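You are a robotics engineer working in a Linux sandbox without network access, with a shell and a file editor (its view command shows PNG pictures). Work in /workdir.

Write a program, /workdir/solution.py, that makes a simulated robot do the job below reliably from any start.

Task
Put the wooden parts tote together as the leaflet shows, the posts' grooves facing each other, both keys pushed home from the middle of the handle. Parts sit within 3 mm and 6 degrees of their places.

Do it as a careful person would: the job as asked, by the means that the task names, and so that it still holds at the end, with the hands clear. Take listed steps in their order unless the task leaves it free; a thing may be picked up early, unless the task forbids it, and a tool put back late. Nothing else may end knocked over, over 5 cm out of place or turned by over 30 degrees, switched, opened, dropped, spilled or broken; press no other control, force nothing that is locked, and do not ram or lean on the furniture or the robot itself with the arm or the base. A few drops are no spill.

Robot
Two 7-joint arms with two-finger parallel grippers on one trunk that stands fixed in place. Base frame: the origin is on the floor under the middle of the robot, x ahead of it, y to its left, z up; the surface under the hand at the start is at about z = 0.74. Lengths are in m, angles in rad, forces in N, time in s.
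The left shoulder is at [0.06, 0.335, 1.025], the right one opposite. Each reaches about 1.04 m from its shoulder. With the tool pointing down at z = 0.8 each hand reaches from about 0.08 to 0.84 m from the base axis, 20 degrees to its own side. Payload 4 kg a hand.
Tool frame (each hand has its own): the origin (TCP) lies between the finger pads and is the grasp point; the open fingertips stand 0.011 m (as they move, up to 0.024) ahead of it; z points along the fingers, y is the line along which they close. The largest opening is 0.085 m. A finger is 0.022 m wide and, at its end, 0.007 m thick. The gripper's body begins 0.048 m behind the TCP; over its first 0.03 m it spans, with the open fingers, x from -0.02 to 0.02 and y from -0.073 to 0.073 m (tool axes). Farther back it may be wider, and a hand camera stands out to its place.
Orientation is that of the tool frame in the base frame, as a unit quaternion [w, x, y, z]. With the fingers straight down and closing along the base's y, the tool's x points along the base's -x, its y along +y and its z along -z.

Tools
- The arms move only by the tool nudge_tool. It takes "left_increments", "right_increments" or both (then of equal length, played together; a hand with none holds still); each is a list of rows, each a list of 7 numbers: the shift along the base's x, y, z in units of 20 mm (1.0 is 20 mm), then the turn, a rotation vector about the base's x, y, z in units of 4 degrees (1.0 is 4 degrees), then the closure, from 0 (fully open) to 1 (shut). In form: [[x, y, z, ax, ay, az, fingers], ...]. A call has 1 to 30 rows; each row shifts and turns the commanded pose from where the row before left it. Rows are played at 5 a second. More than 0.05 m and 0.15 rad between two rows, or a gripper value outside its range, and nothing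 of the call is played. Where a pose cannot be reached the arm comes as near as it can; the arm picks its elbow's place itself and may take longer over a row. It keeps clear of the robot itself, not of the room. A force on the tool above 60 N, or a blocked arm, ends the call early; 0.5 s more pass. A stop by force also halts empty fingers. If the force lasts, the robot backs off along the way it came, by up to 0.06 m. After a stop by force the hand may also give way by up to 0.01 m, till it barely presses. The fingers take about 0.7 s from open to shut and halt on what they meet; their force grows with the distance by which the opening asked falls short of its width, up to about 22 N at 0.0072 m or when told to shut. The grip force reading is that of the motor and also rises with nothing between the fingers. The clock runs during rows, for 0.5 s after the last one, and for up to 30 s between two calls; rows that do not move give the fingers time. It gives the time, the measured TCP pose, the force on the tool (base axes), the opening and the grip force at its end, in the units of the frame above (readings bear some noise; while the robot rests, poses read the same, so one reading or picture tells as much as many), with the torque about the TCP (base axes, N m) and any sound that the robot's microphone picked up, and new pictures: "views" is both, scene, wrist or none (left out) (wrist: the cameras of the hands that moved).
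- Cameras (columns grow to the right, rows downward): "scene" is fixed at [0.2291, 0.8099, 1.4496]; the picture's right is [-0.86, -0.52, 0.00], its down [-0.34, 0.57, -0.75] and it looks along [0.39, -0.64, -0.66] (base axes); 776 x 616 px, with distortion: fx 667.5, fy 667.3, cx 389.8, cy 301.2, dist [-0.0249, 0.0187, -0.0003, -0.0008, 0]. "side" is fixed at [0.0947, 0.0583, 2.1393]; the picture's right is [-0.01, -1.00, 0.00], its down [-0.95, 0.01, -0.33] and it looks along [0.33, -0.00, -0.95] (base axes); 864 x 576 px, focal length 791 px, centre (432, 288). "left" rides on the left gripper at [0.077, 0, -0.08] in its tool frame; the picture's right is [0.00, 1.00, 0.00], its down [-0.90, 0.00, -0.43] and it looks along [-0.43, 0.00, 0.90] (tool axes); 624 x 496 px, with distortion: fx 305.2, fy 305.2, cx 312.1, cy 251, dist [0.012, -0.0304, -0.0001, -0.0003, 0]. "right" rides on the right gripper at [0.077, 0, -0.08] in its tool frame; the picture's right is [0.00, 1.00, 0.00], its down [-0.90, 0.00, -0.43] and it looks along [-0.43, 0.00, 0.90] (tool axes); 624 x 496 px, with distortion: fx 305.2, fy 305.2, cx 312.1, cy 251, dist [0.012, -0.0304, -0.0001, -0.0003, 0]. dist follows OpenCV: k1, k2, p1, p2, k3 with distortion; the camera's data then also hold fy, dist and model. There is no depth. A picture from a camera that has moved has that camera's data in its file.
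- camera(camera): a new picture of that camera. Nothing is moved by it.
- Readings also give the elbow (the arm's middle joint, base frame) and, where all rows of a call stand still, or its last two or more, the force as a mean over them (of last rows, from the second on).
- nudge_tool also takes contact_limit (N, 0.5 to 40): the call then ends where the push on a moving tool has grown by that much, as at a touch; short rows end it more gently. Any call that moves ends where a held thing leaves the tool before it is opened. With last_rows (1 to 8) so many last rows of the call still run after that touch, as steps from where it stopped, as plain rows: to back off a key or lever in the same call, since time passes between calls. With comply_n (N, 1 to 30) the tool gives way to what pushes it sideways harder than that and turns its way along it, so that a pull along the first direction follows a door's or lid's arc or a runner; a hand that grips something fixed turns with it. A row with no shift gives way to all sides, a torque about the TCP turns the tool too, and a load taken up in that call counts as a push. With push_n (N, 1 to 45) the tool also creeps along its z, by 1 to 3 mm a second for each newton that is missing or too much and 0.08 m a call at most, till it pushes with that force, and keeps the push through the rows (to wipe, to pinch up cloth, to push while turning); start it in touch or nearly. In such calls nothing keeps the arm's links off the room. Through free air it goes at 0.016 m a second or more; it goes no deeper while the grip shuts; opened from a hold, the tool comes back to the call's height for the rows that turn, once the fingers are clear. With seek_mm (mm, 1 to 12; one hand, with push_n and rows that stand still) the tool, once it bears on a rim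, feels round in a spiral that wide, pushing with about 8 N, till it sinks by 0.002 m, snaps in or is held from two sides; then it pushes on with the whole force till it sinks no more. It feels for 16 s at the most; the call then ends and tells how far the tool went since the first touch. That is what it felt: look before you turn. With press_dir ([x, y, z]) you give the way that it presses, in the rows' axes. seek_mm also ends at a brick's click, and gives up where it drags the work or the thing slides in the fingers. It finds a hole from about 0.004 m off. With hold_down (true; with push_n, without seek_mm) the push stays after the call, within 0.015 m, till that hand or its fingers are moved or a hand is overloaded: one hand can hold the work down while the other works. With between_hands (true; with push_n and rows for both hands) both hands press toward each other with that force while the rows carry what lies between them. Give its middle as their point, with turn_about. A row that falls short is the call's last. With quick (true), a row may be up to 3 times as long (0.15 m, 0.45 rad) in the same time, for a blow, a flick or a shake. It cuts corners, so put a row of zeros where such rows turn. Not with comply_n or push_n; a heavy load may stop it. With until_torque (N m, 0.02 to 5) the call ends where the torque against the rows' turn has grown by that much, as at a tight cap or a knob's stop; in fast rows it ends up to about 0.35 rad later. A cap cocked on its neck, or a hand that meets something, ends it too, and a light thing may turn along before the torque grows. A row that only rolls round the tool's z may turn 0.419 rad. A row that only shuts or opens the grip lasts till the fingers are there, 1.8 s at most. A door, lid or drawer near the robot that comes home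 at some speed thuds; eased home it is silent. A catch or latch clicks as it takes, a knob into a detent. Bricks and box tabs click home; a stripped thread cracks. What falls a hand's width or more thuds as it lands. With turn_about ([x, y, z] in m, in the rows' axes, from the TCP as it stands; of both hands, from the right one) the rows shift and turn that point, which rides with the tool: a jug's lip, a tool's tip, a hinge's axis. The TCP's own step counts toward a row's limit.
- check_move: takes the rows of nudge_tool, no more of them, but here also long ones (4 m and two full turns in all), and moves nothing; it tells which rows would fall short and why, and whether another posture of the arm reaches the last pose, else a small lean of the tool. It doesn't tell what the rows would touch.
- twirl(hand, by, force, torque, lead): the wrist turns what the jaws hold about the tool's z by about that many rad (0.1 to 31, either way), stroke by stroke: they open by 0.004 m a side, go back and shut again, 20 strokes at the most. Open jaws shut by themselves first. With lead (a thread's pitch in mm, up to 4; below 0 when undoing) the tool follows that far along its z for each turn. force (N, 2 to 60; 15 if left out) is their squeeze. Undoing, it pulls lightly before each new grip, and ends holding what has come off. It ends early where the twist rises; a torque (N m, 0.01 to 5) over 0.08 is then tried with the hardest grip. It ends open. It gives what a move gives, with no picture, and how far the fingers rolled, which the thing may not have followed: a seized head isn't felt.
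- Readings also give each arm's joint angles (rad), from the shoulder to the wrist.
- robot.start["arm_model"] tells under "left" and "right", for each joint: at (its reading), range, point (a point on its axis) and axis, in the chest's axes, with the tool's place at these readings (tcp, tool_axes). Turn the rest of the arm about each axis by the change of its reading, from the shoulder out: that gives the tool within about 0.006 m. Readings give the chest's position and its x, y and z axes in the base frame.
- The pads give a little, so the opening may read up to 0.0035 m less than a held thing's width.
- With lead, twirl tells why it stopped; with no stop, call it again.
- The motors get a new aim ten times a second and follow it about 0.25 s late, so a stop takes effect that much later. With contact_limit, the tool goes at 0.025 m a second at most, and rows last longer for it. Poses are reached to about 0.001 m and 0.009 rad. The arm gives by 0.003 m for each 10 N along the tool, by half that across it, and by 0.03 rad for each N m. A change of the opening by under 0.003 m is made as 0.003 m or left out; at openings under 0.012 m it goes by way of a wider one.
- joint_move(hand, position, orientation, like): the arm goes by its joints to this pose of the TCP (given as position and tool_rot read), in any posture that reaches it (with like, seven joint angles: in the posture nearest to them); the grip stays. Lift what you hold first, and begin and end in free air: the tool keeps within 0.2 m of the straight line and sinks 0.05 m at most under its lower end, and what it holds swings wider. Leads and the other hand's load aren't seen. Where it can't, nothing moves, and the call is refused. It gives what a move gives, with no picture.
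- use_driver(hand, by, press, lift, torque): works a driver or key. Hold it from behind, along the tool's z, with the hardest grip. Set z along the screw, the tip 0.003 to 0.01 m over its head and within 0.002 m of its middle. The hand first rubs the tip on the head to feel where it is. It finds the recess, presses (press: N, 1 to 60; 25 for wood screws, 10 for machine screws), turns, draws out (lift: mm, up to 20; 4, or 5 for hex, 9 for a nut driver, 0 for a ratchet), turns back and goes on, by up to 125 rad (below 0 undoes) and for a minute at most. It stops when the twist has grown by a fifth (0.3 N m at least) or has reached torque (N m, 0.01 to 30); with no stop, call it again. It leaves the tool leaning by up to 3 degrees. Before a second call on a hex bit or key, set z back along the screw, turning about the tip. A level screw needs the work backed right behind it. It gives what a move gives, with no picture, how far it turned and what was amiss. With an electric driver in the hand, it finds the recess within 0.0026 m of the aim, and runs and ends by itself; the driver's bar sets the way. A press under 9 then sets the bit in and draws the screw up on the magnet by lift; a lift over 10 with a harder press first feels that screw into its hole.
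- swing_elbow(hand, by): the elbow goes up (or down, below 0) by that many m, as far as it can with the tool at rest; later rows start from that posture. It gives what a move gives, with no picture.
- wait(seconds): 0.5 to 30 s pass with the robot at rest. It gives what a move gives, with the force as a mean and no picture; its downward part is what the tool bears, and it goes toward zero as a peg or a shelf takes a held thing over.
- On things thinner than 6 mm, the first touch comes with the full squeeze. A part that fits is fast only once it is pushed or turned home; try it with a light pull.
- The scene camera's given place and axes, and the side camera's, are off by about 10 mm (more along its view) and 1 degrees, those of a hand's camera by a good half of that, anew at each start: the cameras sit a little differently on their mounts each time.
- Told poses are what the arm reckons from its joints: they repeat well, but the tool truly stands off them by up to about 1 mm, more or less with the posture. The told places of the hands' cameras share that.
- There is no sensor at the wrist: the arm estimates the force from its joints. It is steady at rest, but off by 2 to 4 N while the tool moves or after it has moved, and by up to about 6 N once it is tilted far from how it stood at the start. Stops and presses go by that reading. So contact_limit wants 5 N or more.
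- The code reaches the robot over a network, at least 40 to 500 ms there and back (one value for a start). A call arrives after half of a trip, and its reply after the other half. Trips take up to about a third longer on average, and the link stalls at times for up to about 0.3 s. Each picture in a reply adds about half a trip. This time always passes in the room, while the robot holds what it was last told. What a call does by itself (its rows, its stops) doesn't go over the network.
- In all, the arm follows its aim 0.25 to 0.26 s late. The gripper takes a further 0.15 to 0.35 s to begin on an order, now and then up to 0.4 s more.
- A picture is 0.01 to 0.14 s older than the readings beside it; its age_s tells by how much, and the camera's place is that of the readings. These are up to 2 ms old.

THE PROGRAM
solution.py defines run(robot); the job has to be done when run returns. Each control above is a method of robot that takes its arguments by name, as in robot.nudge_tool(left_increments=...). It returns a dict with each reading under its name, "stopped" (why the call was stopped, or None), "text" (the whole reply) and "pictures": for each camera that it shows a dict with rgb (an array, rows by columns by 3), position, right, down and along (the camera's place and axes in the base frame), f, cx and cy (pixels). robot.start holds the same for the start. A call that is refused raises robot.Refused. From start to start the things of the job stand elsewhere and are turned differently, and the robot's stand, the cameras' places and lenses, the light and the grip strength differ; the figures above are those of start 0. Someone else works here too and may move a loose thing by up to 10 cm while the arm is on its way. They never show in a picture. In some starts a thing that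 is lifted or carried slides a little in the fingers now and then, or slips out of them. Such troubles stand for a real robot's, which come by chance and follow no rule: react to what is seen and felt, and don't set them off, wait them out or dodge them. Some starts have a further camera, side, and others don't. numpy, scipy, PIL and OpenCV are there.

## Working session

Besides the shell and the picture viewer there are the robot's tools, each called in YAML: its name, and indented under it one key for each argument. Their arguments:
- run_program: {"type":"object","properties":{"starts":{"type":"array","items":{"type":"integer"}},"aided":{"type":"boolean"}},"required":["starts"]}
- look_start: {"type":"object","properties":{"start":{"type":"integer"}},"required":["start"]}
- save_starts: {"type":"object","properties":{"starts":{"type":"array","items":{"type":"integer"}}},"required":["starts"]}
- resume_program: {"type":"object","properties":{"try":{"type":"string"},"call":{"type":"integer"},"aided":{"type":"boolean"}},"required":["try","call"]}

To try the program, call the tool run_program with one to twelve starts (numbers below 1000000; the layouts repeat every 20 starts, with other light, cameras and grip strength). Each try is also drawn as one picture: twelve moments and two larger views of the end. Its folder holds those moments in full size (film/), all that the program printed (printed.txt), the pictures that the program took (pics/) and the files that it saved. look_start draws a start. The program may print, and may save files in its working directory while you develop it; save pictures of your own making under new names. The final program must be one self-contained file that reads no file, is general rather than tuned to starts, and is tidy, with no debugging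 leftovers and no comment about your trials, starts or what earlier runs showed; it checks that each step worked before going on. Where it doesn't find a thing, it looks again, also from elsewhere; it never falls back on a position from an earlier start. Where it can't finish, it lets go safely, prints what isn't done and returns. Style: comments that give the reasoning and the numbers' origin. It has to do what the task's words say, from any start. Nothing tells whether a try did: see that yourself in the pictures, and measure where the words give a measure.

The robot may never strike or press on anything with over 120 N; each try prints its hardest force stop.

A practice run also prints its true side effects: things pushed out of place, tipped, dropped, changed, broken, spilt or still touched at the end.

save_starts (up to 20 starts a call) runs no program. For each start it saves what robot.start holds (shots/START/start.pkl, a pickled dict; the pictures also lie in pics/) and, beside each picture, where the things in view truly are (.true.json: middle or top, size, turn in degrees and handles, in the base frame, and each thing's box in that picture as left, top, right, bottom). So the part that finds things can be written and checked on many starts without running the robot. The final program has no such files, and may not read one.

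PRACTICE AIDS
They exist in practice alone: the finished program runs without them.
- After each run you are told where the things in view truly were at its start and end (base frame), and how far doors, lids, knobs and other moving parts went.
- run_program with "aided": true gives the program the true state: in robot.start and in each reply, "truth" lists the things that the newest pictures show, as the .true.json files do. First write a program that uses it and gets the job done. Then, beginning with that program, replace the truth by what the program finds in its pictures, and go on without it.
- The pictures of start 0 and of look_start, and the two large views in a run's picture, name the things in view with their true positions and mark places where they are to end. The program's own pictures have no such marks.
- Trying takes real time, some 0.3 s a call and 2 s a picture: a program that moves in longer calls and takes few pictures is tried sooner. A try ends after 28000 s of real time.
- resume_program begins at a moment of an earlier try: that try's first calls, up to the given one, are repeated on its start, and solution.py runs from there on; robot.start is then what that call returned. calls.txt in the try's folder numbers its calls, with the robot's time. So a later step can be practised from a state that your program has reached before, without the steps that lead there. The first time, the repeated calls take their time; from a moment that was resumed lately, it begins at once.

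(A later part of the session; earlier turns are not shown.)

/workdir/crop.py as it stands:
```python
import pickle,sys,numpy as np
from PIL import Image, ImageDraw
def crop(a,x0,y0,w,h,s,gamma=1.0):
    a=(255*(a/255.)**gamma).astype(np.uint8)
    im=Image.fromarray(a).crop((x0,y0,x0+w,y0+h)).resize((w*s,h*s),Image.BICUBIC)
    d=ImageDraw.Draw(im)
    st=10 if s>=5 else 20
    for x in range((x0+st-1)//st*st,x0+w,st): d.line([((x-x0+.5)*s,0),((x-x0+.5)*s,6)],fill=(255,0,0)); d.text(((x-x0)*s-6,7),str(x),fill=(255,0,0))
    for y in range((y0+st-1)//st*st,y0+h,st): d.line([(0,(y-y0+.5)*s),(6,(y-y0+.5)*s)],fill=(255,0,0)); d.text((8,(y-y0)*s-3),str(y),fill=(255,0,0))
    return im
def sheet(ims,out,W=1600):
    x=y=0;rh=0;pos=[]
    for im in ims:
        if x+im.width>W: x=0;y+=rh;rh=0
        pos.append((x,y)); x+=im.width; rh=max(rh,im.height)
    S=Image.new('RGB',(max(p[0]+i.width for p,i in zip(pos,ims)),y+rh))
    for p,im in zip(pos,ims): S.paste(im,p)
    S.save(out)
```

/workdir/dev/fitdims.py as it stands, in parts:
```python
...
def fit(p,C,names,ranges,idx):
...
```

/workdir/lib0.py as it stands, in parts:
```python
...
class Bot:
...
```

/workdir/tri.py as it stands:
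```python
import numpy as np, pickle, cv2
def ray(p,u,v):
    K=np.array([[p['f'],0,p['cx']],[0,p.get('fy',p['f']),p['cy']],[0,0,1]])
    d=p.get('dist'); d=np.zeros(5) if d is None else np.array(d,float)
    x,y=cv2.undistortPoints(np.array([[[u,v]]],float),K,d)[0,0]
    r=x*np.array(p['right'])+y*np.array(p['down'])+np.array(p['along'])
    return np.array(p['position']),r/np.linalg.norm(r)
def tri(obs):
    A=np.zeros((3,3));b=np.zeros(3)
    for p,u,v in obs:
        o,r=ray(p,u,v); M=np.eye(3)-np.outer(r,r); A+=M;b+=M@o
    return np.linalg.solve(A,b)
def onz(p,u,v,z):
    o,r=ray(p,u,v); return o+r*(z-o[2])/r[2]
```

View /workdir/v/a.png

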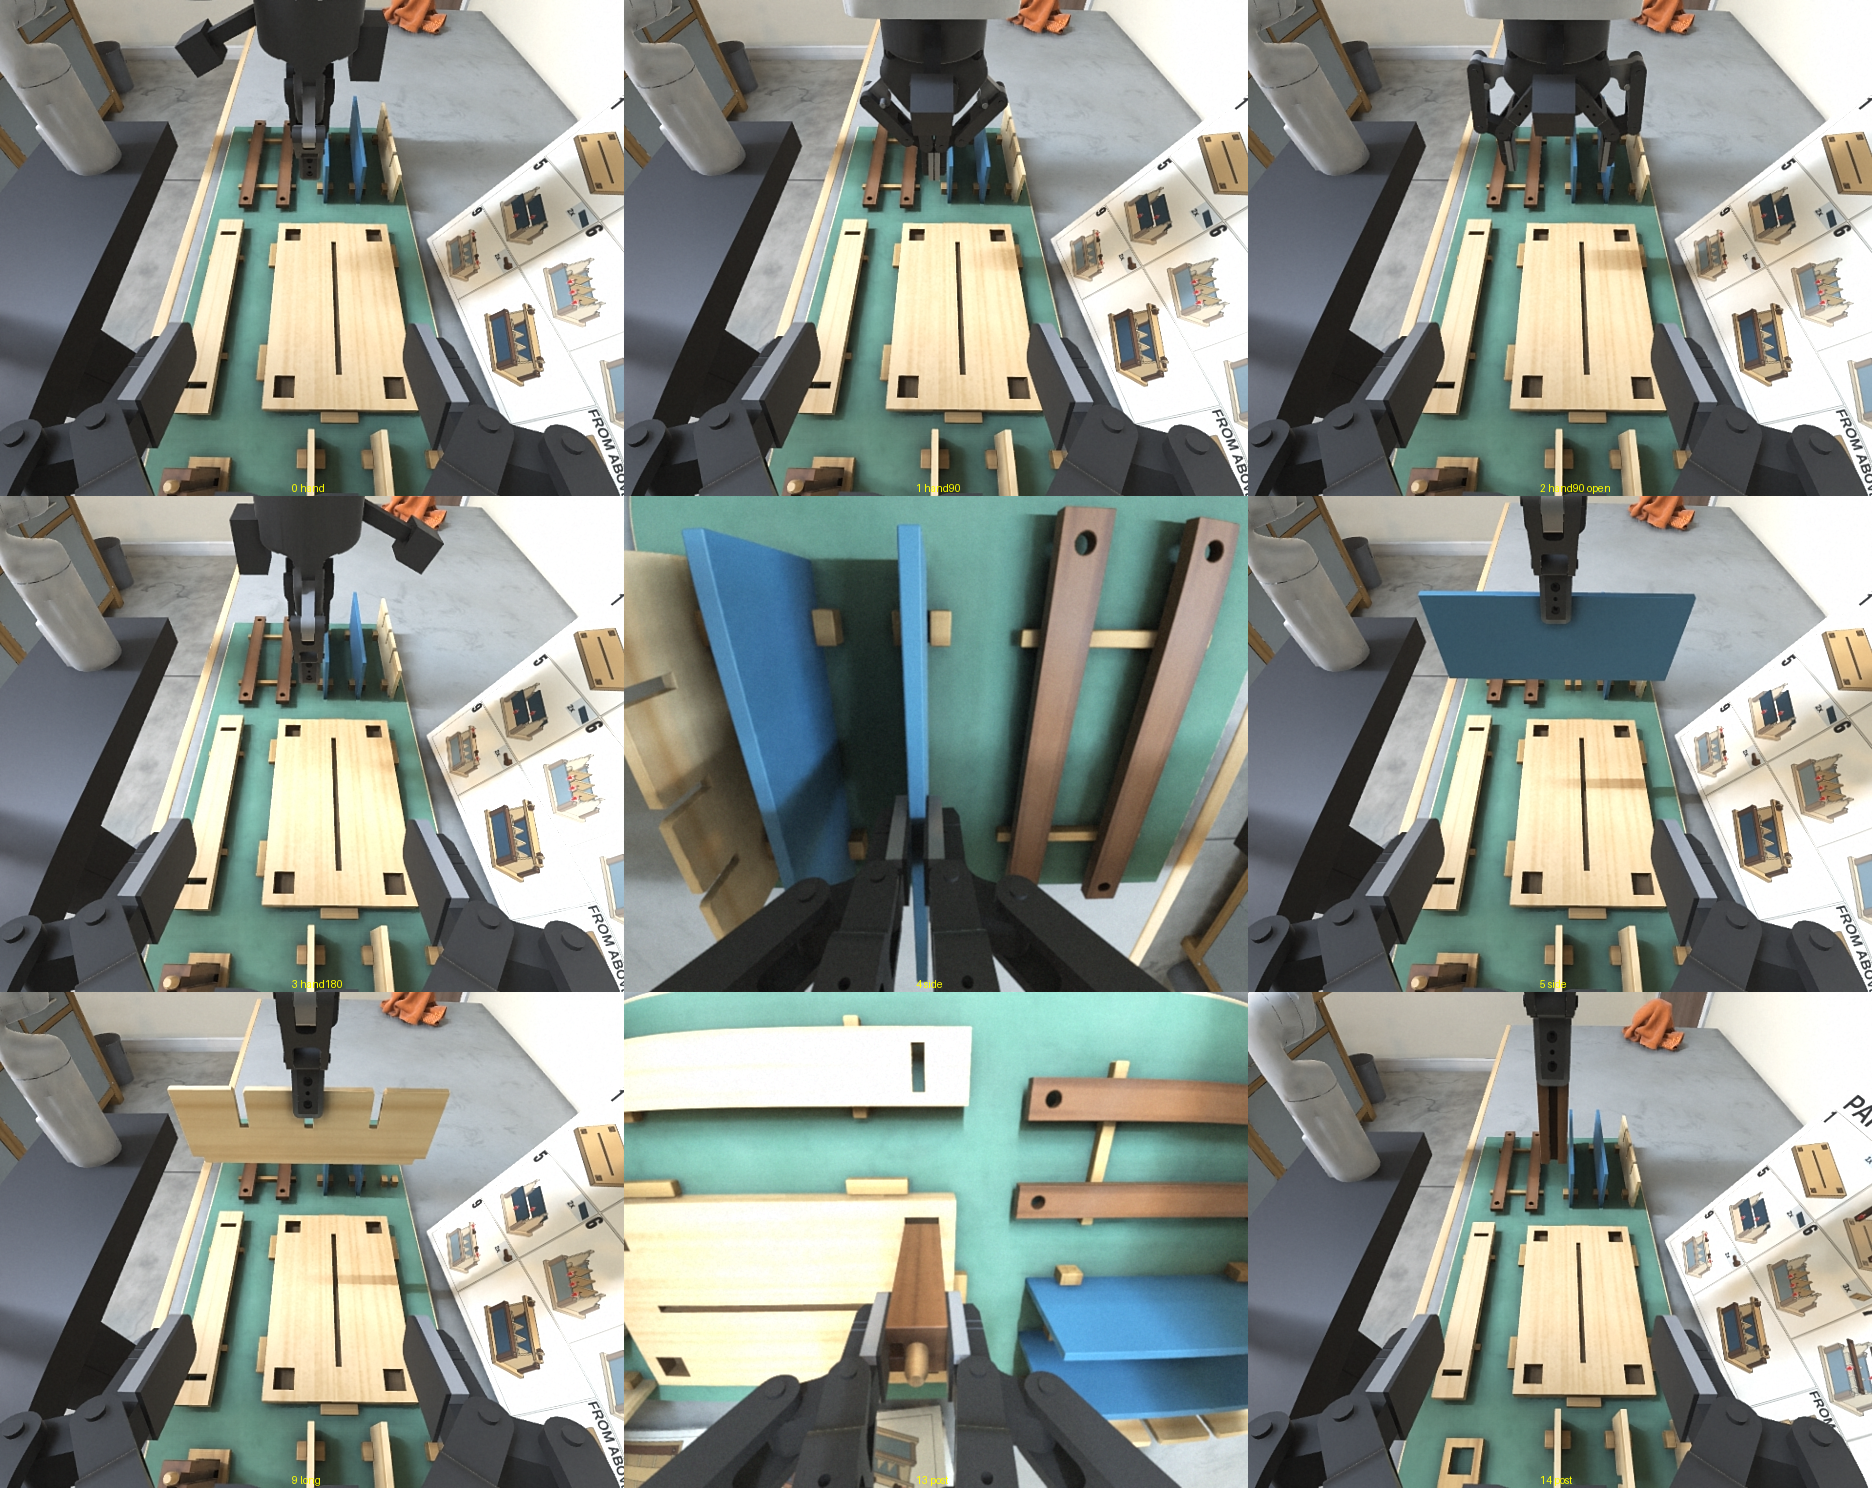

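```bash
cd /workdir; python3 -c "
from crop import *
from tri import *
S=pickle.load(open('runs/004_start9/shots.pkl','rb'))
S3=pickle.load(open('runs/003_start9/shots.pkl','rb'))
print([ (i,s['tag'],s['cam']) for i,s in enumerate(S)])
print('wall floor',onz(S3[16],207,60,0),onz(S3[16],207,120,0),'table edge',onz(S3[14],40,120,.74))
for s in (0,4,9,8):
    P=pickle.load(open(f'shots/{s}/start.pkl','rb'))['pictures']['right']
    print(s,P['position'])
P=pickle.load(open('shots/0/start.pkl','rb'))['pictures']['right']
print('start0 table edge',onz(P,86,95,.74),onz(P,130,330,.74),'wall',onz(P,222,40,0))
sheet([crop(S[14]['rgb'],280,120,50,60,7,.7),crop(S[13]['rgb'],265,200,70,50,7,.7),crop(S[9]['rgb'],170,135,60,45,7),crop(S[0]['rgb'],165,0,240,190,3,.6),crop(S[1]['rgb'],220,0,180,190,3,.6)],'v/a.png',1300)
for i in (0,1,2,3): print(np.round(S[i]['position'],4),S[i]['along'])
"
```

```text
[(0, 'hand', 'right'), (1, 'hand90', 'right'), (2, 'hand90 open', 'right'), (3, 'hand180', 'right'), (4, 'side', 'left'), (5, 'side', 'right'), (6, 'side', 'left'), (7, 'side', 'right'), (8, 'long', 'left'), (9, 'long', 'right'), (10, 'long', 'left'), (11, 'long', 'right'), (12, 'post', 'left'), (13, 'post', 'left'), (14, 'post', 'right')]
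wall floor [-0.14126   -0.6491252  0.       ] [ 0.03955603 -0.65347801  0.        ] table edge [ 0.38341523 -0.54220568  0.74      ]
0 [ 0.3966 -0.2681  1.1267]
4 [ 0.3458 -0.4634  1.1435]
9 [ 0.4616 -0.4278  1.087 ]
8 [ 0.4179 -0.3778  1.1249]
start0 table edge [ 0.38545803 -0.52496797  0.74      ] [ 0.72259578 -0.5587785   0.74      ] wall [ 0.21562671 -0.54517442  0.        ]
[ 0.4782 -0.1555  1.1177] [ 5.000e-04  5.759e-01 -8.175e-01]
[ 0.4783 -0.1555  1.1178] [ 5.000e-04  5.759e-01 -8.175e-01]
[ 0.4782 -0.1555  1.1178] [ 6.000e-04  5.759e-01 -8.175e-01]
[ 0.4783 -0.1555  1.1178] [ 6.000e-04  5.759e-01 -8.175e-01]
```

View /workdir/v/a.png

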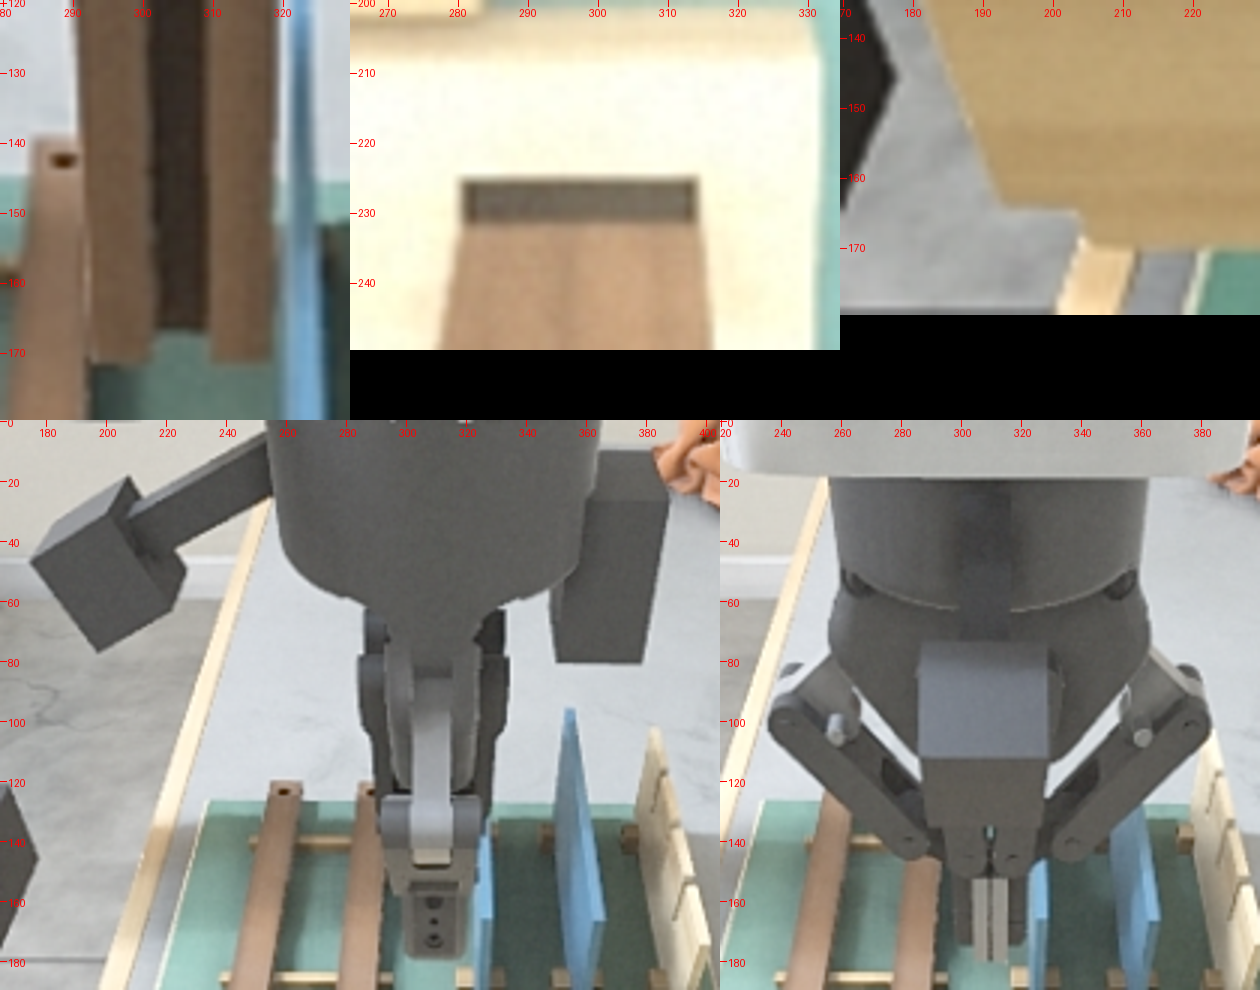

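```bash
cd /workdir; cat lib0.py > solution.py; cat >> solution.py <<'E'
def run(robot):
    b=Bot(robot); rng=np.random.default_rng(0); h='left'
    cmd=np.array(robot.start[h+'_position'])*1000
    def to(pts,**kw):
        nonlocal cmd
        rows=[]
        for p in pts:
            rows.append(list((np.array(p)-cmd)/20)+[0,0,0,0]); cmd=np.array(p,float)
        r=robot.nudge_tool(**{h+'_increments':rows},**kw); b.last=r
        return np.array(r[h+'_position'])*1000-cmd
    for P in (np.array([455,125,880.]),np.array([600,0,880.])):
        to(list(np.linspace(cmd,P,8))+[P]*2)
        for name,mk in (('direct',lambda t:[t,t]),('up3',lambda t:[t+[0,0,3],t,t]),('up8',lambda t:[t+[0,0,8],t+[0,0,4],t,t]),('side3',lambda t:[t+[3,3,3],t,t]),('shake',lambda t:[t+[3,3,3],t-[2,2,0],t+[1,1,1],t,t])):
            E=[];E2=[]
            for i in range(8):
                t=P+np.r_[rng.uniform(-1,1,2),0]; E.append(to(mk(t)))
                E2.append(to([t-[0,0,k] for k in(1,2,3,4,5)],contact_limit=6))
            print(name,np.round(np.mean(E,0),2),np.round(np.std(E,0),2),'then down',np.round(np.mean(E2,0),2),np.round(np.std(E2,0),2))
        for ax in (0,1):
            to([P+5,P,P])
            for i in range(12):
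                t=cmd.copy(); t[ax]+=.15; e=to([t]); print(ax,np.round(cmd-P,2),np.round(e+cmd-P,1),b.last[h+'_joint angles'],b.last[h+'_contact_force'])
E
```

```text
(no output)
```

run_program:
  starts: [9]

```text
start 9: the program ran to its end; ended at 268 s after 214 calls; force stops 0; side effects: none; picture: runs/005_start9/film.png
truly, at the start (base frame, m): grooved post middle [0.385, -0.17, 0.807], turned -90.0 degrees; grooved post middle [0.385, -0.23, 0.807], turned 0.0 degrees; grooved post middle [0.385, -0.29, 0.807], turned -90.0 degrees; grooved post middle [0.385, -0.35, 0.807], turned -180.0 degrees; long divider middle [0.615, 0.305, 0.787], turned -90.0 degrees; tall end panel middle [0.615, -0.185, 0.839], turned -90.0 degrees; side panel middle [0.56, 0.305, 0.793], turned -90.0 degrees; top rail middle [0.435, 0.305, 0.766], turned -90.0 degrees; handle key middle [0.486, -0.295, 0.762], turned 0.0 degrees; tall end panel middle [0.615, -0.325, 0.839], turned -90.0 degrees; side panel middle [0.505, 0.305, 0.793], turned -90.0 degrees; top rail middle [0.375, 0.305, 0.766], turned -90.0 degrees; handle key middle [0.486, -0.355, 0.762], turned 0.0 degrees; short divider middle [0.55, -0.185, 0.784], turned -90.0 degrees; short divider middle [0.55, -0.325, 0.784], turned -90.0 degrees; short divider middle [0.485, -0.185, 0.784], turned -90.0 degrees
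truly, at the end (base frame, m): grooved post middle [0.385, -0.17, 0.807], turned -90.0 degrees; grooved post middle [0.385, -0.23, 0.807], turned 0.0 degrees; grooved post middle [0.385, -0.29, 0.807], turned -90.0 degrees; grooved post middle [0.385, -0.35, 0.807], turned -180.0 degrees; long divider middle [0.615, 0.305, 0.787], turned -90.0 degrees; tall end panel middle [0.615, -0.185, 0.839], turned -90.0 degrees; side panel middle [0.56, 0.305, 0.793], turned -90.0 degrees; top rail middle [0.435, 0.305, 0.766], turned -90.0 degrees; handle key middle [0.486, -0.295, 0.762], turned 0.0 degrees; tall end panel middle [0.615, -0.325, 0.839], turned -90.0 degrees; side panel middle [0.505, 0.305, 0.793], turned -90.0 degrees; top rail middle [0.375, 0.305, 0.766], turned -90.0 degrees; handle key middle [0.486, -0.355, 0.762], turned 0.0 degrees; short divider middle [0.55, -0.185, 0.784], turned -90.0 degrees; short divider middle [0.55, -0.325, 0.784], turned -90.0 degrees; short divider middle [0.485, -0.185, 0.784], turned -90.0 degrees
38] [0.36 0.23 0.22]
0 [0.15 0.   0.  ] [-0.3  0.3  0.9] [0.447, 0.927, -0.25, 0.955, 0.206, 1.281, 2.484] [-0.5, -0.4, -0.6]
0 [0.3 0.  0. ] [-0.3  0.3  0.9] [0.447, 0.927, -0.25, 0.955, 0.206, 1.281, 2.484] [-0.4, -0.3, -0.6]
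0 [0.45 0.   0.  ] [-0.3  0.3  0.9] [0.447, 0.927, -0.25, 0.955, 0.206, 1.281, 2.484] [-0.5, -0.4, -0.6]
0 [0.6 0.  0. ] [-0.3  0.3  0.9] [0.447, 0.927, -0.25, 0.955, 0.206, 1.281, 2.484] [-0.4, -0.4, -0.5]
0 [0.75 0.   0.  ] [-0.3  0.3  0.9] [0.447, 0.927, -0.25, 0.955, 0.206, 1.281, 2.484] [-0.5, -0.3, -0.4]
0 [0.9 0.  0. ] [-0.3  0.3  0.9] [0.447, 0.927, -0.25, 0.955, 0.206, 1.281, 2.484] [-0.4, -0.3, -0.6]
0 [1.05 0.   0.  ] [-0.3  0.3  0.9] [0.447, 0.927, -0.25, 0.955, 0.206, 1.281, 2.484] [-0.5, -0.4, -0.5]
0 [1.2 0.  0. ] [-0.3  0.3  0.9] [0.447, 0.927, -0.25, 0.955, 0.206, 1.281, 2.484] [-0.4, -0.4, -0.6]
0 [1.35 0.   0.  ] [-0.3  0.3  0.9] [0.447, 0.927, -0.25, 0.955, 0.206, 1.281, 2.484] [-0.5, -0.4, -0.5]
0 [1.5 0.  0. ] [-0.3  0.3  0.9] [0.447, 0.927, -0.25, 0.955, 0.206, 1.281, 2.484] [-0.5, -0.4, -0.6]
0 [1.65 0.   0.  ] [-0.3  0.3  0.9] [0.447, 0.927, -0.25, 0.955, 0.206, 1.281, 2.484] [-0.5, -0.4, -0.5]
0 [1.8 0.  0. ] [ 0.4 -0.2  0.7] [0.447, 0.93, -0.25, 0.948, 0.206, 1.285, 2.484] [-0.5, -0.4, -0.4]
1 [0.   0.15 0.  ] [-1.8  0.7  0.4] [0.445, 0.923, -0.25, 0.962, 0.208, 1.278, 2.482] [0.0, -0.9, -0.7]
1 [0.  0.3 0. ] [-1.8  0.7  0.3] [0.445, 0.923, -0.25, 0.962, 0.208, 1.278, 2.482] [0.0, -1.0, -0.7]
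1 [0.   0.45 0.  ] [-1.8  0.7  0.3] [0.445, 0.923, -0.25, 0.962, 0.208, 1.278, 2.482] [0.0, -1.0, -0.8]
1 [0.  0.6 0. ] [-1.8  0.7  0.4] [0.445, 0.923, -0.25, 0.962, 0.208, 1.278, 2.482] [0.0, -1.1, -0.8]
1 [0.   0.75 0.  ] [-1.8  0.7  0.4] [0.445, 0.923, -0.25, 0.962, 0.208, 1.278, 2.482] [-0.1, -1.0, -0.8]
1 [0.  0.9 0. ] [-1.8  0.7  0.3] [0.445, 0.923, -0.25, 0.962, 0.208, 1.278, 2.482] [-0.1, -1.0, -0.8]
1 [0.   1.05 0.  ] [-0.9  1.6  0.4] [0.443, 0.923, -0.251, 0.962, 0.208, 1.278, 2.484] [0.2, -1.2, -0.8]
1 [0.  1.2 0. ] [-1.1  1.5  0.3] [0.445, 0.923, -0.251, 0.962, 0.208, 1.278, 2.484] [0.1, -1.1, -0.7]
1 [0.   1.35 0.  ] [-1.1  1.5  0.4] [0.445, 0.923, -0.251, 0.962, 0.208, 1.278, 2.484] [0.1, -1.2, -0.7]
1 [0.  1.5 0. ] [-1.   1.5  0.4] [0.445, 0.923, -0.251, 0.962, 0.208, 1.278, 2.484] [0.1, -1.2, -0.7]
1 [0.   1.65 0.  ] [-1.   1.5  0.4] [0.445, 0.923, -0.251, 0.962, 0.208, 1.278, 2.484] [0.1, -1.1, -0.7]
1 [0.  1.8 0. ] [-1.   1.5  0.4] [0.445, 0.923, -0.251, 0.962, 0.208, 1.278, 2.484] [0.2, -1.2, -0.7]
```

```bash
cd /workdir; cat runs/005_start9/printed.txt | awk 'NR<=34'
```

```text
direct [-0.09 -0.22  0.26] [0.2  0.23 0.31] then down [ 0.05 -0.38  0.16] [0.19 0.21 0.21]
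up3 [ 0.04 -0.05  0.34] [0.17 0.26 0.27] then down [ 0.06 -0.06  0.27] [0.23 0.21 0.19]
up8 [ 0.16 -0.18  0.12] [0.2  0.24 0.2 ] then down [ 0.13 -0.2   0.19] [0.26 0.32 0.18]
side3 [ 0.21 -0.25  0.14] [0.32 0.2  0.22] then down [ 0.03 -0.16  0.25] [0.23 0.1  0.21]
shake [-0.   -0.08  0.24] [0.25 0.18 0.34] then down [ 0.11 -0.07  0.19] [0.21 0.12 0.33]
0 [0.15 0.   0.  ] [-0.4 -0.1  0.4] [0.288, 0.529, -0.276, 1.756, 0.178, 0.881, 2.501] [1.0, -0.5, -0.1]
0 [0.3 0.  0. ] [-0.4 -0.1  0.5] [0.288, 0.529, -0.276, 1.756, 0.178, 0.881, 2.501] [1.0, -0.5, -0.2]
0 [0.45 0.   0.  ] [-0.4 -0.1  0.5] [0.288, 0.529, -0.276, 1.756, 0.178, 0.881, 2.501] [1.0, -0.5, -0.2]
0 [0.6 0.  0. ] [ 0.4 -1.   0.4] [0.288, 0.531, -0.276, 1.752, 0.178, 0.883, 2.499] [0.6, -0.5, -0.2]
0 [0.75 0.   0.  ] [ 0.4 -0.9  0.4] [0.288, 0.531, -0.276, 1.752, 0.178, 0.883, 2.499] [0.6, -0.5, -0.2]
0 [0.9 0.  0. ] [ 0.4 -0.9  0.4] [0.288, 0.531, -0.276, 1.752, 0.178, 0.883, 2.499] [0.6, -0.6, -0.3]
0 [1.05 0.   0.  ] [1.  0.  0.6] [0.286, 0.531, -0.276, 1.752, 0.178, 0.883, 2.503] [0.4, -0.7, -0.3]
0 [1.2 0.  0. ] [ 0.9 -0.1  0.5] [0.286, 0.531, -0.276, 1.752, 0.178, 0.883, 2.503] [0.4, -0.7, -0.3]
0 [1.35 0.   0.  ] [ 0.9 -0.1  0.5] [0.286, 0.531, -0.276, 1.752, 0.178, 0.883, 2.503] [0.4, -0.7, -0.2]
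0 [1.5 0.  0. ] [ 0.9 -0.1  0.5] [0.286, 0.531, -0.276, 1.752, 0.178, 0.883, 2.503] [0.4, -0.7, -0.3]
0 [1.65 0.   0.  ] [ 0.9 -0.1  0.5] [0.286, 0.531, -0.276, 1.752, 0.178, 0.883, 2.503] [0.5, -0.7, -0.3]
0 [1.8 0.  0. ] [ 0.9 -0.1  0.5] [0.286, 0.531, -0.276, 1.752, 0.178, 0.883, 2.503] [0.4, -0.7, -0.2]
1 [0.   0.15 0.  ] [-0.6 -0.6 -0.1] [0.286, 0.529, -0.278, 1.756, 0.18, 0.881, 2.499] [0.0, -0.8, -0.5]
1 [0.  0.3 0. ] [-0.5 -0.6  0. ] [0.286, 0.529, -0.278, 1.756, 0.18, 0.881, 2.499] [0.0, -0.9, -0.5]
1 [0.   0.45 0.  ] [-0.6 -0.6 -0.1] [0.286, 0.529, -0.278, 1.756, 0.18, 0.881, 2.499] [0.0, -0.8, -0.6]
1 [0.  0.6 0. ] [-0.6  1.1  0. ] [0.283, 0.529, -0.278, 1.759, 0.18, 0.88, 2.501] [-0.1, -0.6, -0.7]
1 [0.   0.75 0.  ] [-0.7  1.   0. ] [0.284, 0.529, -0.278, 1.759, 0.18, 0.88, 2.501] [0.0, -0.5, -0.7]
1 [0.  0.9 0. ] [-0.7  1.  -0.1] [0.284, 0.529, -0.278, 1.759, 0.18, 0.88, 2.501] [-0.1, -0.6, -0.6]
1 [0.   1.05 0.  ] [-0.7  1.  -0.1] [0.284, 0.529, -0.278, 1.759, 0.18, 0.88, 2.501] [-0.1, -0.6, -0.6]
1 [0.  1.2 0. ] [-0.7  1.  -0.1] [0.284, 0.529, -0.278, 1.759, 0.18, 0.88, 2.501] [-0.1, -0.6, -0.7]
1 [0.   1.35 0.  ] [-0.7  1.  -0.1] [0.284, 0.529, -0.278, 1.759, 0.18, 0.88, 2.501] [-0.1, -0.6, -0.6]
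1 [0.  1.5 0. ] [-0.1  1.9  0. ] [0.281, 0.529, -0.278, 1.759, 0.18, 0.88, 2.503] [-0.1, -0.9, -0.7]
1 [0.   1.65 0.  ] [-0.2  1.7 -0.1] [0.281, 0.529, -0.278, 1.759, 0.18, 0.88, 2.503] [-0.1, -0.9, -0.7]
1 [0.  1.8 0. ] [-0.2  1.7 -0.1] [0.281, 0.529, -0.278, 1.759, 0.18, 0.88, 2.503] [-0.1, -1.0, -0.7]
direct [-0.81  0.28  0.51] [0.36 0.28 0.24] then down [-0.9   0.23  0.39] [0.2  0.33 0.14]
up3 [-0.81  0.39  0.37] [0.27 0.29 0.17] then down [-0.9   0.35  0.32] [0.18 0.22 0.19]
up8 [-0.94  0.46  0.31] [0.21 0.2  0.27] then down [-1.14  0.42  0.13] [0.14 0.18 0.31]
side3 [-1.    0.6   0.43] [0.22 0.24 0.28] then down [-1.1   0.6   0.03] [0.21 0.22 0.35]
shake [-0.76  0.41  0.19] [0.23 0.32 0.24] then down [-0.88  0.4   0.38] [0.36 0.23 0.22]
```

```bash
cd /workdir
cd dev; cat > f4.py <<'E'
from fitdims import *
S4=pickle.load(open('../runs/004_start9/shots.pkl','rb'))
he=T((84.8,5.6,-85.4),Rot.from_rotvec([-19.65,-20.05,88.25],degrees=True).as_matrix())
def bp(i,uv,y):
    p=S4[i]; cam=Cam(p); C=T(p['tcp'][0]*1000,p['tcp'][1])@he
    K_=np.array([[cam.f[0],0,cam.c[0]],[0,cam.f[1],cam.c[1]],[0,0,1]])
    x=cv2.undistortPoints(np.array(uv,float).reshape(-1,1,2),K_,cam.dist)[:,0]; D=np.c_[x,np.ones(len(x))]@C[:3,:3].T
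    P=C[:3,3]+D*((100+y-C[1,3])/D[:,1])[:,None]-[480,100,930]; return np.round(P[:,[0,2]],0).tolist()
print('cam box',bp(0,[(176,47),(196,77),(221,64),(200,30)],-14))
print('rear box',bp(0,[(350,80),(378,80),(386,25)],-12))
print('body',bp(0,[(258,30),(362,30),(290,60)],0))
print('finger x',bp(0,[(298,178),(318,178),(298,154)],-7),bp(0,[(292,127),(324,127)],-30),bp(0,[(301,90),(315,90)],-60),bp(0,[(284,80),(334,80)],-15))
print('closed',bp(1,[(304,180),(316,180),(304,152),(276,143),(236,98),(383,98),(256,70),(364,70)],-12))
print('open',bp(2,[(262,170),(268,170),(225,128),(222,58),(398,62)],-12))
print('module',bp(1,[(222,15),(396,15)],-70))
p,C=pickle.load(open('fit3.pkl','rb')); p.update(rim=3,sock_d=14)
for c in cams: c.g=cv2.GaussianBlur(16*(c.rgb.astype(np.float32)/255)**1.3,(0,0),0.6)
q=fit(p,C,['r_l','s_l','l_l','e_w','d_l','e_h','s_h','s_t','l_t','e_t','d_t','d_h','l_h','p_h','p_w','sock','gw','r_w','r_hi','r_lo','e_z2','e_z1','key_l','key_w','key_h','key_hl','key_x','key_sh','key_sw'],[1.5]*6,list(range(27)))
print(onz if 0 else '')
E
python3 f4.py | sed 's/(\([-0-9.]*\), [0-9.]*)/\1/g; s/'"'"'//g' | grep -v -E '^med|^ 0'
```

```text
cam box [[-94.0, 105.0], [-86.0, 84.0], [-65.0, 93.0], [-74.0, 115.0]]
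rear box [[32.0, 82.0], [53.0, 82.0], [52.0, 118.0]]
body [[-37.0, 111.0], [38.0, 111.0], [-15.0, 91.0]]
finger x [[-12.0, -21.0], [9.0, -21.0], [-11.0, 9.0]] [[-14.0, 53.0], [13.0, 53.0]] [[-4.0, 98.0], [5.0, 98.0]] [[-19.0, 83.0], [19.0, 83.0]]
closed [[-6.0, -19.0], [7.0, -19.0], [-5.0, 15.0], [-31.0, 25.0], [-59.0, 67.0], [60.0, 68.0], [-40.0, 88.0], [42.0, 89.0]]
open [[-48.0, -7.0], [-42.0, -7.0], [-74.0, 40.0], [-64.0, 97.0], [66.0, 95.0]]
module [[-43.0, 141.0], [45.0, 142.0]]
{r_l: 235.88, s_l: 198.71, l_l: 202.59, e_w: 108.73, d_l: 112.34, e_h: 169.71, s_h: 78.58, s_t: 5.79, l_t: 5.82, e_t: 5.59, d_t: 5.92, d_h: 59.37, l_h: 65.54, p_h: 93.88, p_w: 21.71, sock: 22.39, gw: 6.5, r_w: 21.82, r_hi: 16.82, r_lo: 8.29, e_z2: 137.81, e_z1: 78.64, key_l: 37.55, key_w: 15.47, key_h: 15.63, key_hl: 12.48, key_x: -34.18, key_sh: 7.38, key_sw: 7.58}
```

```bash
cd /workdir; ls; ls dev runs; cat dev/geo.py
```

```text
crop.py
dev
dump2.py
dumpstarts.py
lib0.py
mont.py
pics
runs
shots
solution.py
start0
tri.py
v
dev:
f1.py
f2.py
f3.py
f4.py
fit1.pkl
fit2.pkl
fit3.pkl
fitdims.py
geo.py
pmodel.py

runs:
002_start4
003_start9
004_start9
005_start9
import numpy as np, cv2
from scipy.spatial.transform import Rotation as Rot
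from scipy.ndimage import map_coordinates
def T(p=(0,0,0),R=None):
    M=np.eye(4); M[:3,3]=p
    if R is not None: M[:3,:3]=R
    return M
def Rz(d): return Rot.from_euler('z',d,degrees=True).as_matrix()
def Ry(d): return Rot.from_euler('y',d,degrees=True).as_matrix()
def Rx(d): return Rot.from_euler('x',d,degrees=True).as_matrix()
def exp6(v): return T(v[:3],Rot.from_rotvec(v[3:]).as_matrix())
def app(M,P): return P@M[:3,:3].T+M[:3,3]
inv=np.linalg.inv
def rect(x,y,w,h): return [(x-w/2,y-h/2),(x+w/2,y-h/2),(x+w/2,y+h/2),(x-w/2,y+h/2)]
def circ(x,y,d,n=16): return [(x+d/2*np.cos(a),y+d/2*np.sin(a)) for a in np.arange(n)*2*np.pi/n]
def mirror(half): return list(half)+[(-u,v) for u,v in half[::-1]]
FLAT=np.eye(4)
UPRIGHT=T(R=np.array([[0,0,1],[1,0,0],[0,1,0.]]))   # u->y, v->z, w->x
def prism(loops,lo,hi,M=FLAT,marks=(),solid=True):
    E=[]
    for L in loops:
        for a,b in zip(L,L[1:]+L[:1]):
            E+=[[(*a,lo),(*b,lo)],[(*a,hi),(*b,hi)],[(*a,lo),(*a,hi)]]
    for L in marks:
        for a,b in zip(L,L[1:]+L[:1]): E+=[[(*a,lo),(*b,lo)],[(*a,hi),(*b,hi)]]
    S=[]
    if solid:
        segs=[(a,b) for L in loops for a,b in zip(L,L[1:]+L[:1])]
        vs=sorted({round(p[1],6) for L in loops for p in L})
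        for v0,v1 in zip(vs,vs[1:]):
            m=(v0+v1)/2; c=[]
            for a,b in segs:
                if (a[1]-m)*(b[1]-m)<0:
                    k=(b[0]-a[0])/(b[1]-a[1]); c.append((a[0]+k*(m-a[1]),k))
            c.sort()
            for (u0,k0),(u1,k1) in zip(c[::2],c[1::2]):
                P=np.array([[-1,k0,0,u0-k0*m],[1,-k1,0,k1*m-u1],[0,-1,0,v0],[0,1,0,-v1],[0,0,-1,lo],[0,0,1,-hi]],float)
                S.append(P/np.linalg.norm(P[:,:3],axis=1,keepdims=True))
    return app(M,np.array(E,float)),np.array(S).reshape(-1,6,4)@inv(M)
def join(*sh): return np.concatenate([s[0] for s in sh]),np.concatenate([s[1] for s in sh])
def moved(sh,M): return app(M,sh[0]),sh[1]@inv(M)
def box(x,y,w,h,lo,hi): return prism([rect(x,y,w,h)],lo,hi)
def first_hit(S,o,D):
    """t of first hit along o+t*D, and index"""
    S=S.astype(np.float32); num=-(S[:,:,:3]@o.astype(np.float32)+S[:,:,3])
    D=D.astype(np.float32)
    tin=np.zeros((len(D),len(S)),np.float32); tout=np.full_like(tin,1e9)
    for k in range(6):
        den=D@S[:,k,:3].T; den[den==0]=1e-12
        t=num[:,k]/den
        np.maximum(tin,np.where(den<0,t,0),out=tin); np.minimum(tout,np.where(den>0,t,1e9),out=tout)
    tin[tin>=tout]=np.inf
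    i=tin.argmin(1); return tin[np.arange(len(D)),i],i
class Cam:
    def __init__(s,p):
        s.rgb=p['rgb']; s.f=np.array([p['f'],p.get('fy',p['f'])]); s.c=np.array([p['cx'],p['cy']])
        s.dist=np.array(p.get('dist',np.zeros(5)),float)
        R=np.array([p['right'],p['down'],p['along']],float).T; u,_,vt=np.linalg.svd(R)
        s.told=T(np.array(p['position'])*1000,u@vt); s.h,s.w=s.rgb.shape[:2]
    def proj(s,P):
        z=np.maximum(P[...,2],1.); x=P[...,0]/z; y=P[...,1]/z; r=np.minimum(x*x+y*y,2.4); k1,k2,p1,p2,k3=s.dist
        g=1+r*(k1+r*(k2+r*k3))
        return np.stack([x*g+2*p1*x*y+p2*(r+2*x*x),y*g+p1*(r+2*y*y)+2*p2*x*y],-1)*s.f+s.c
```

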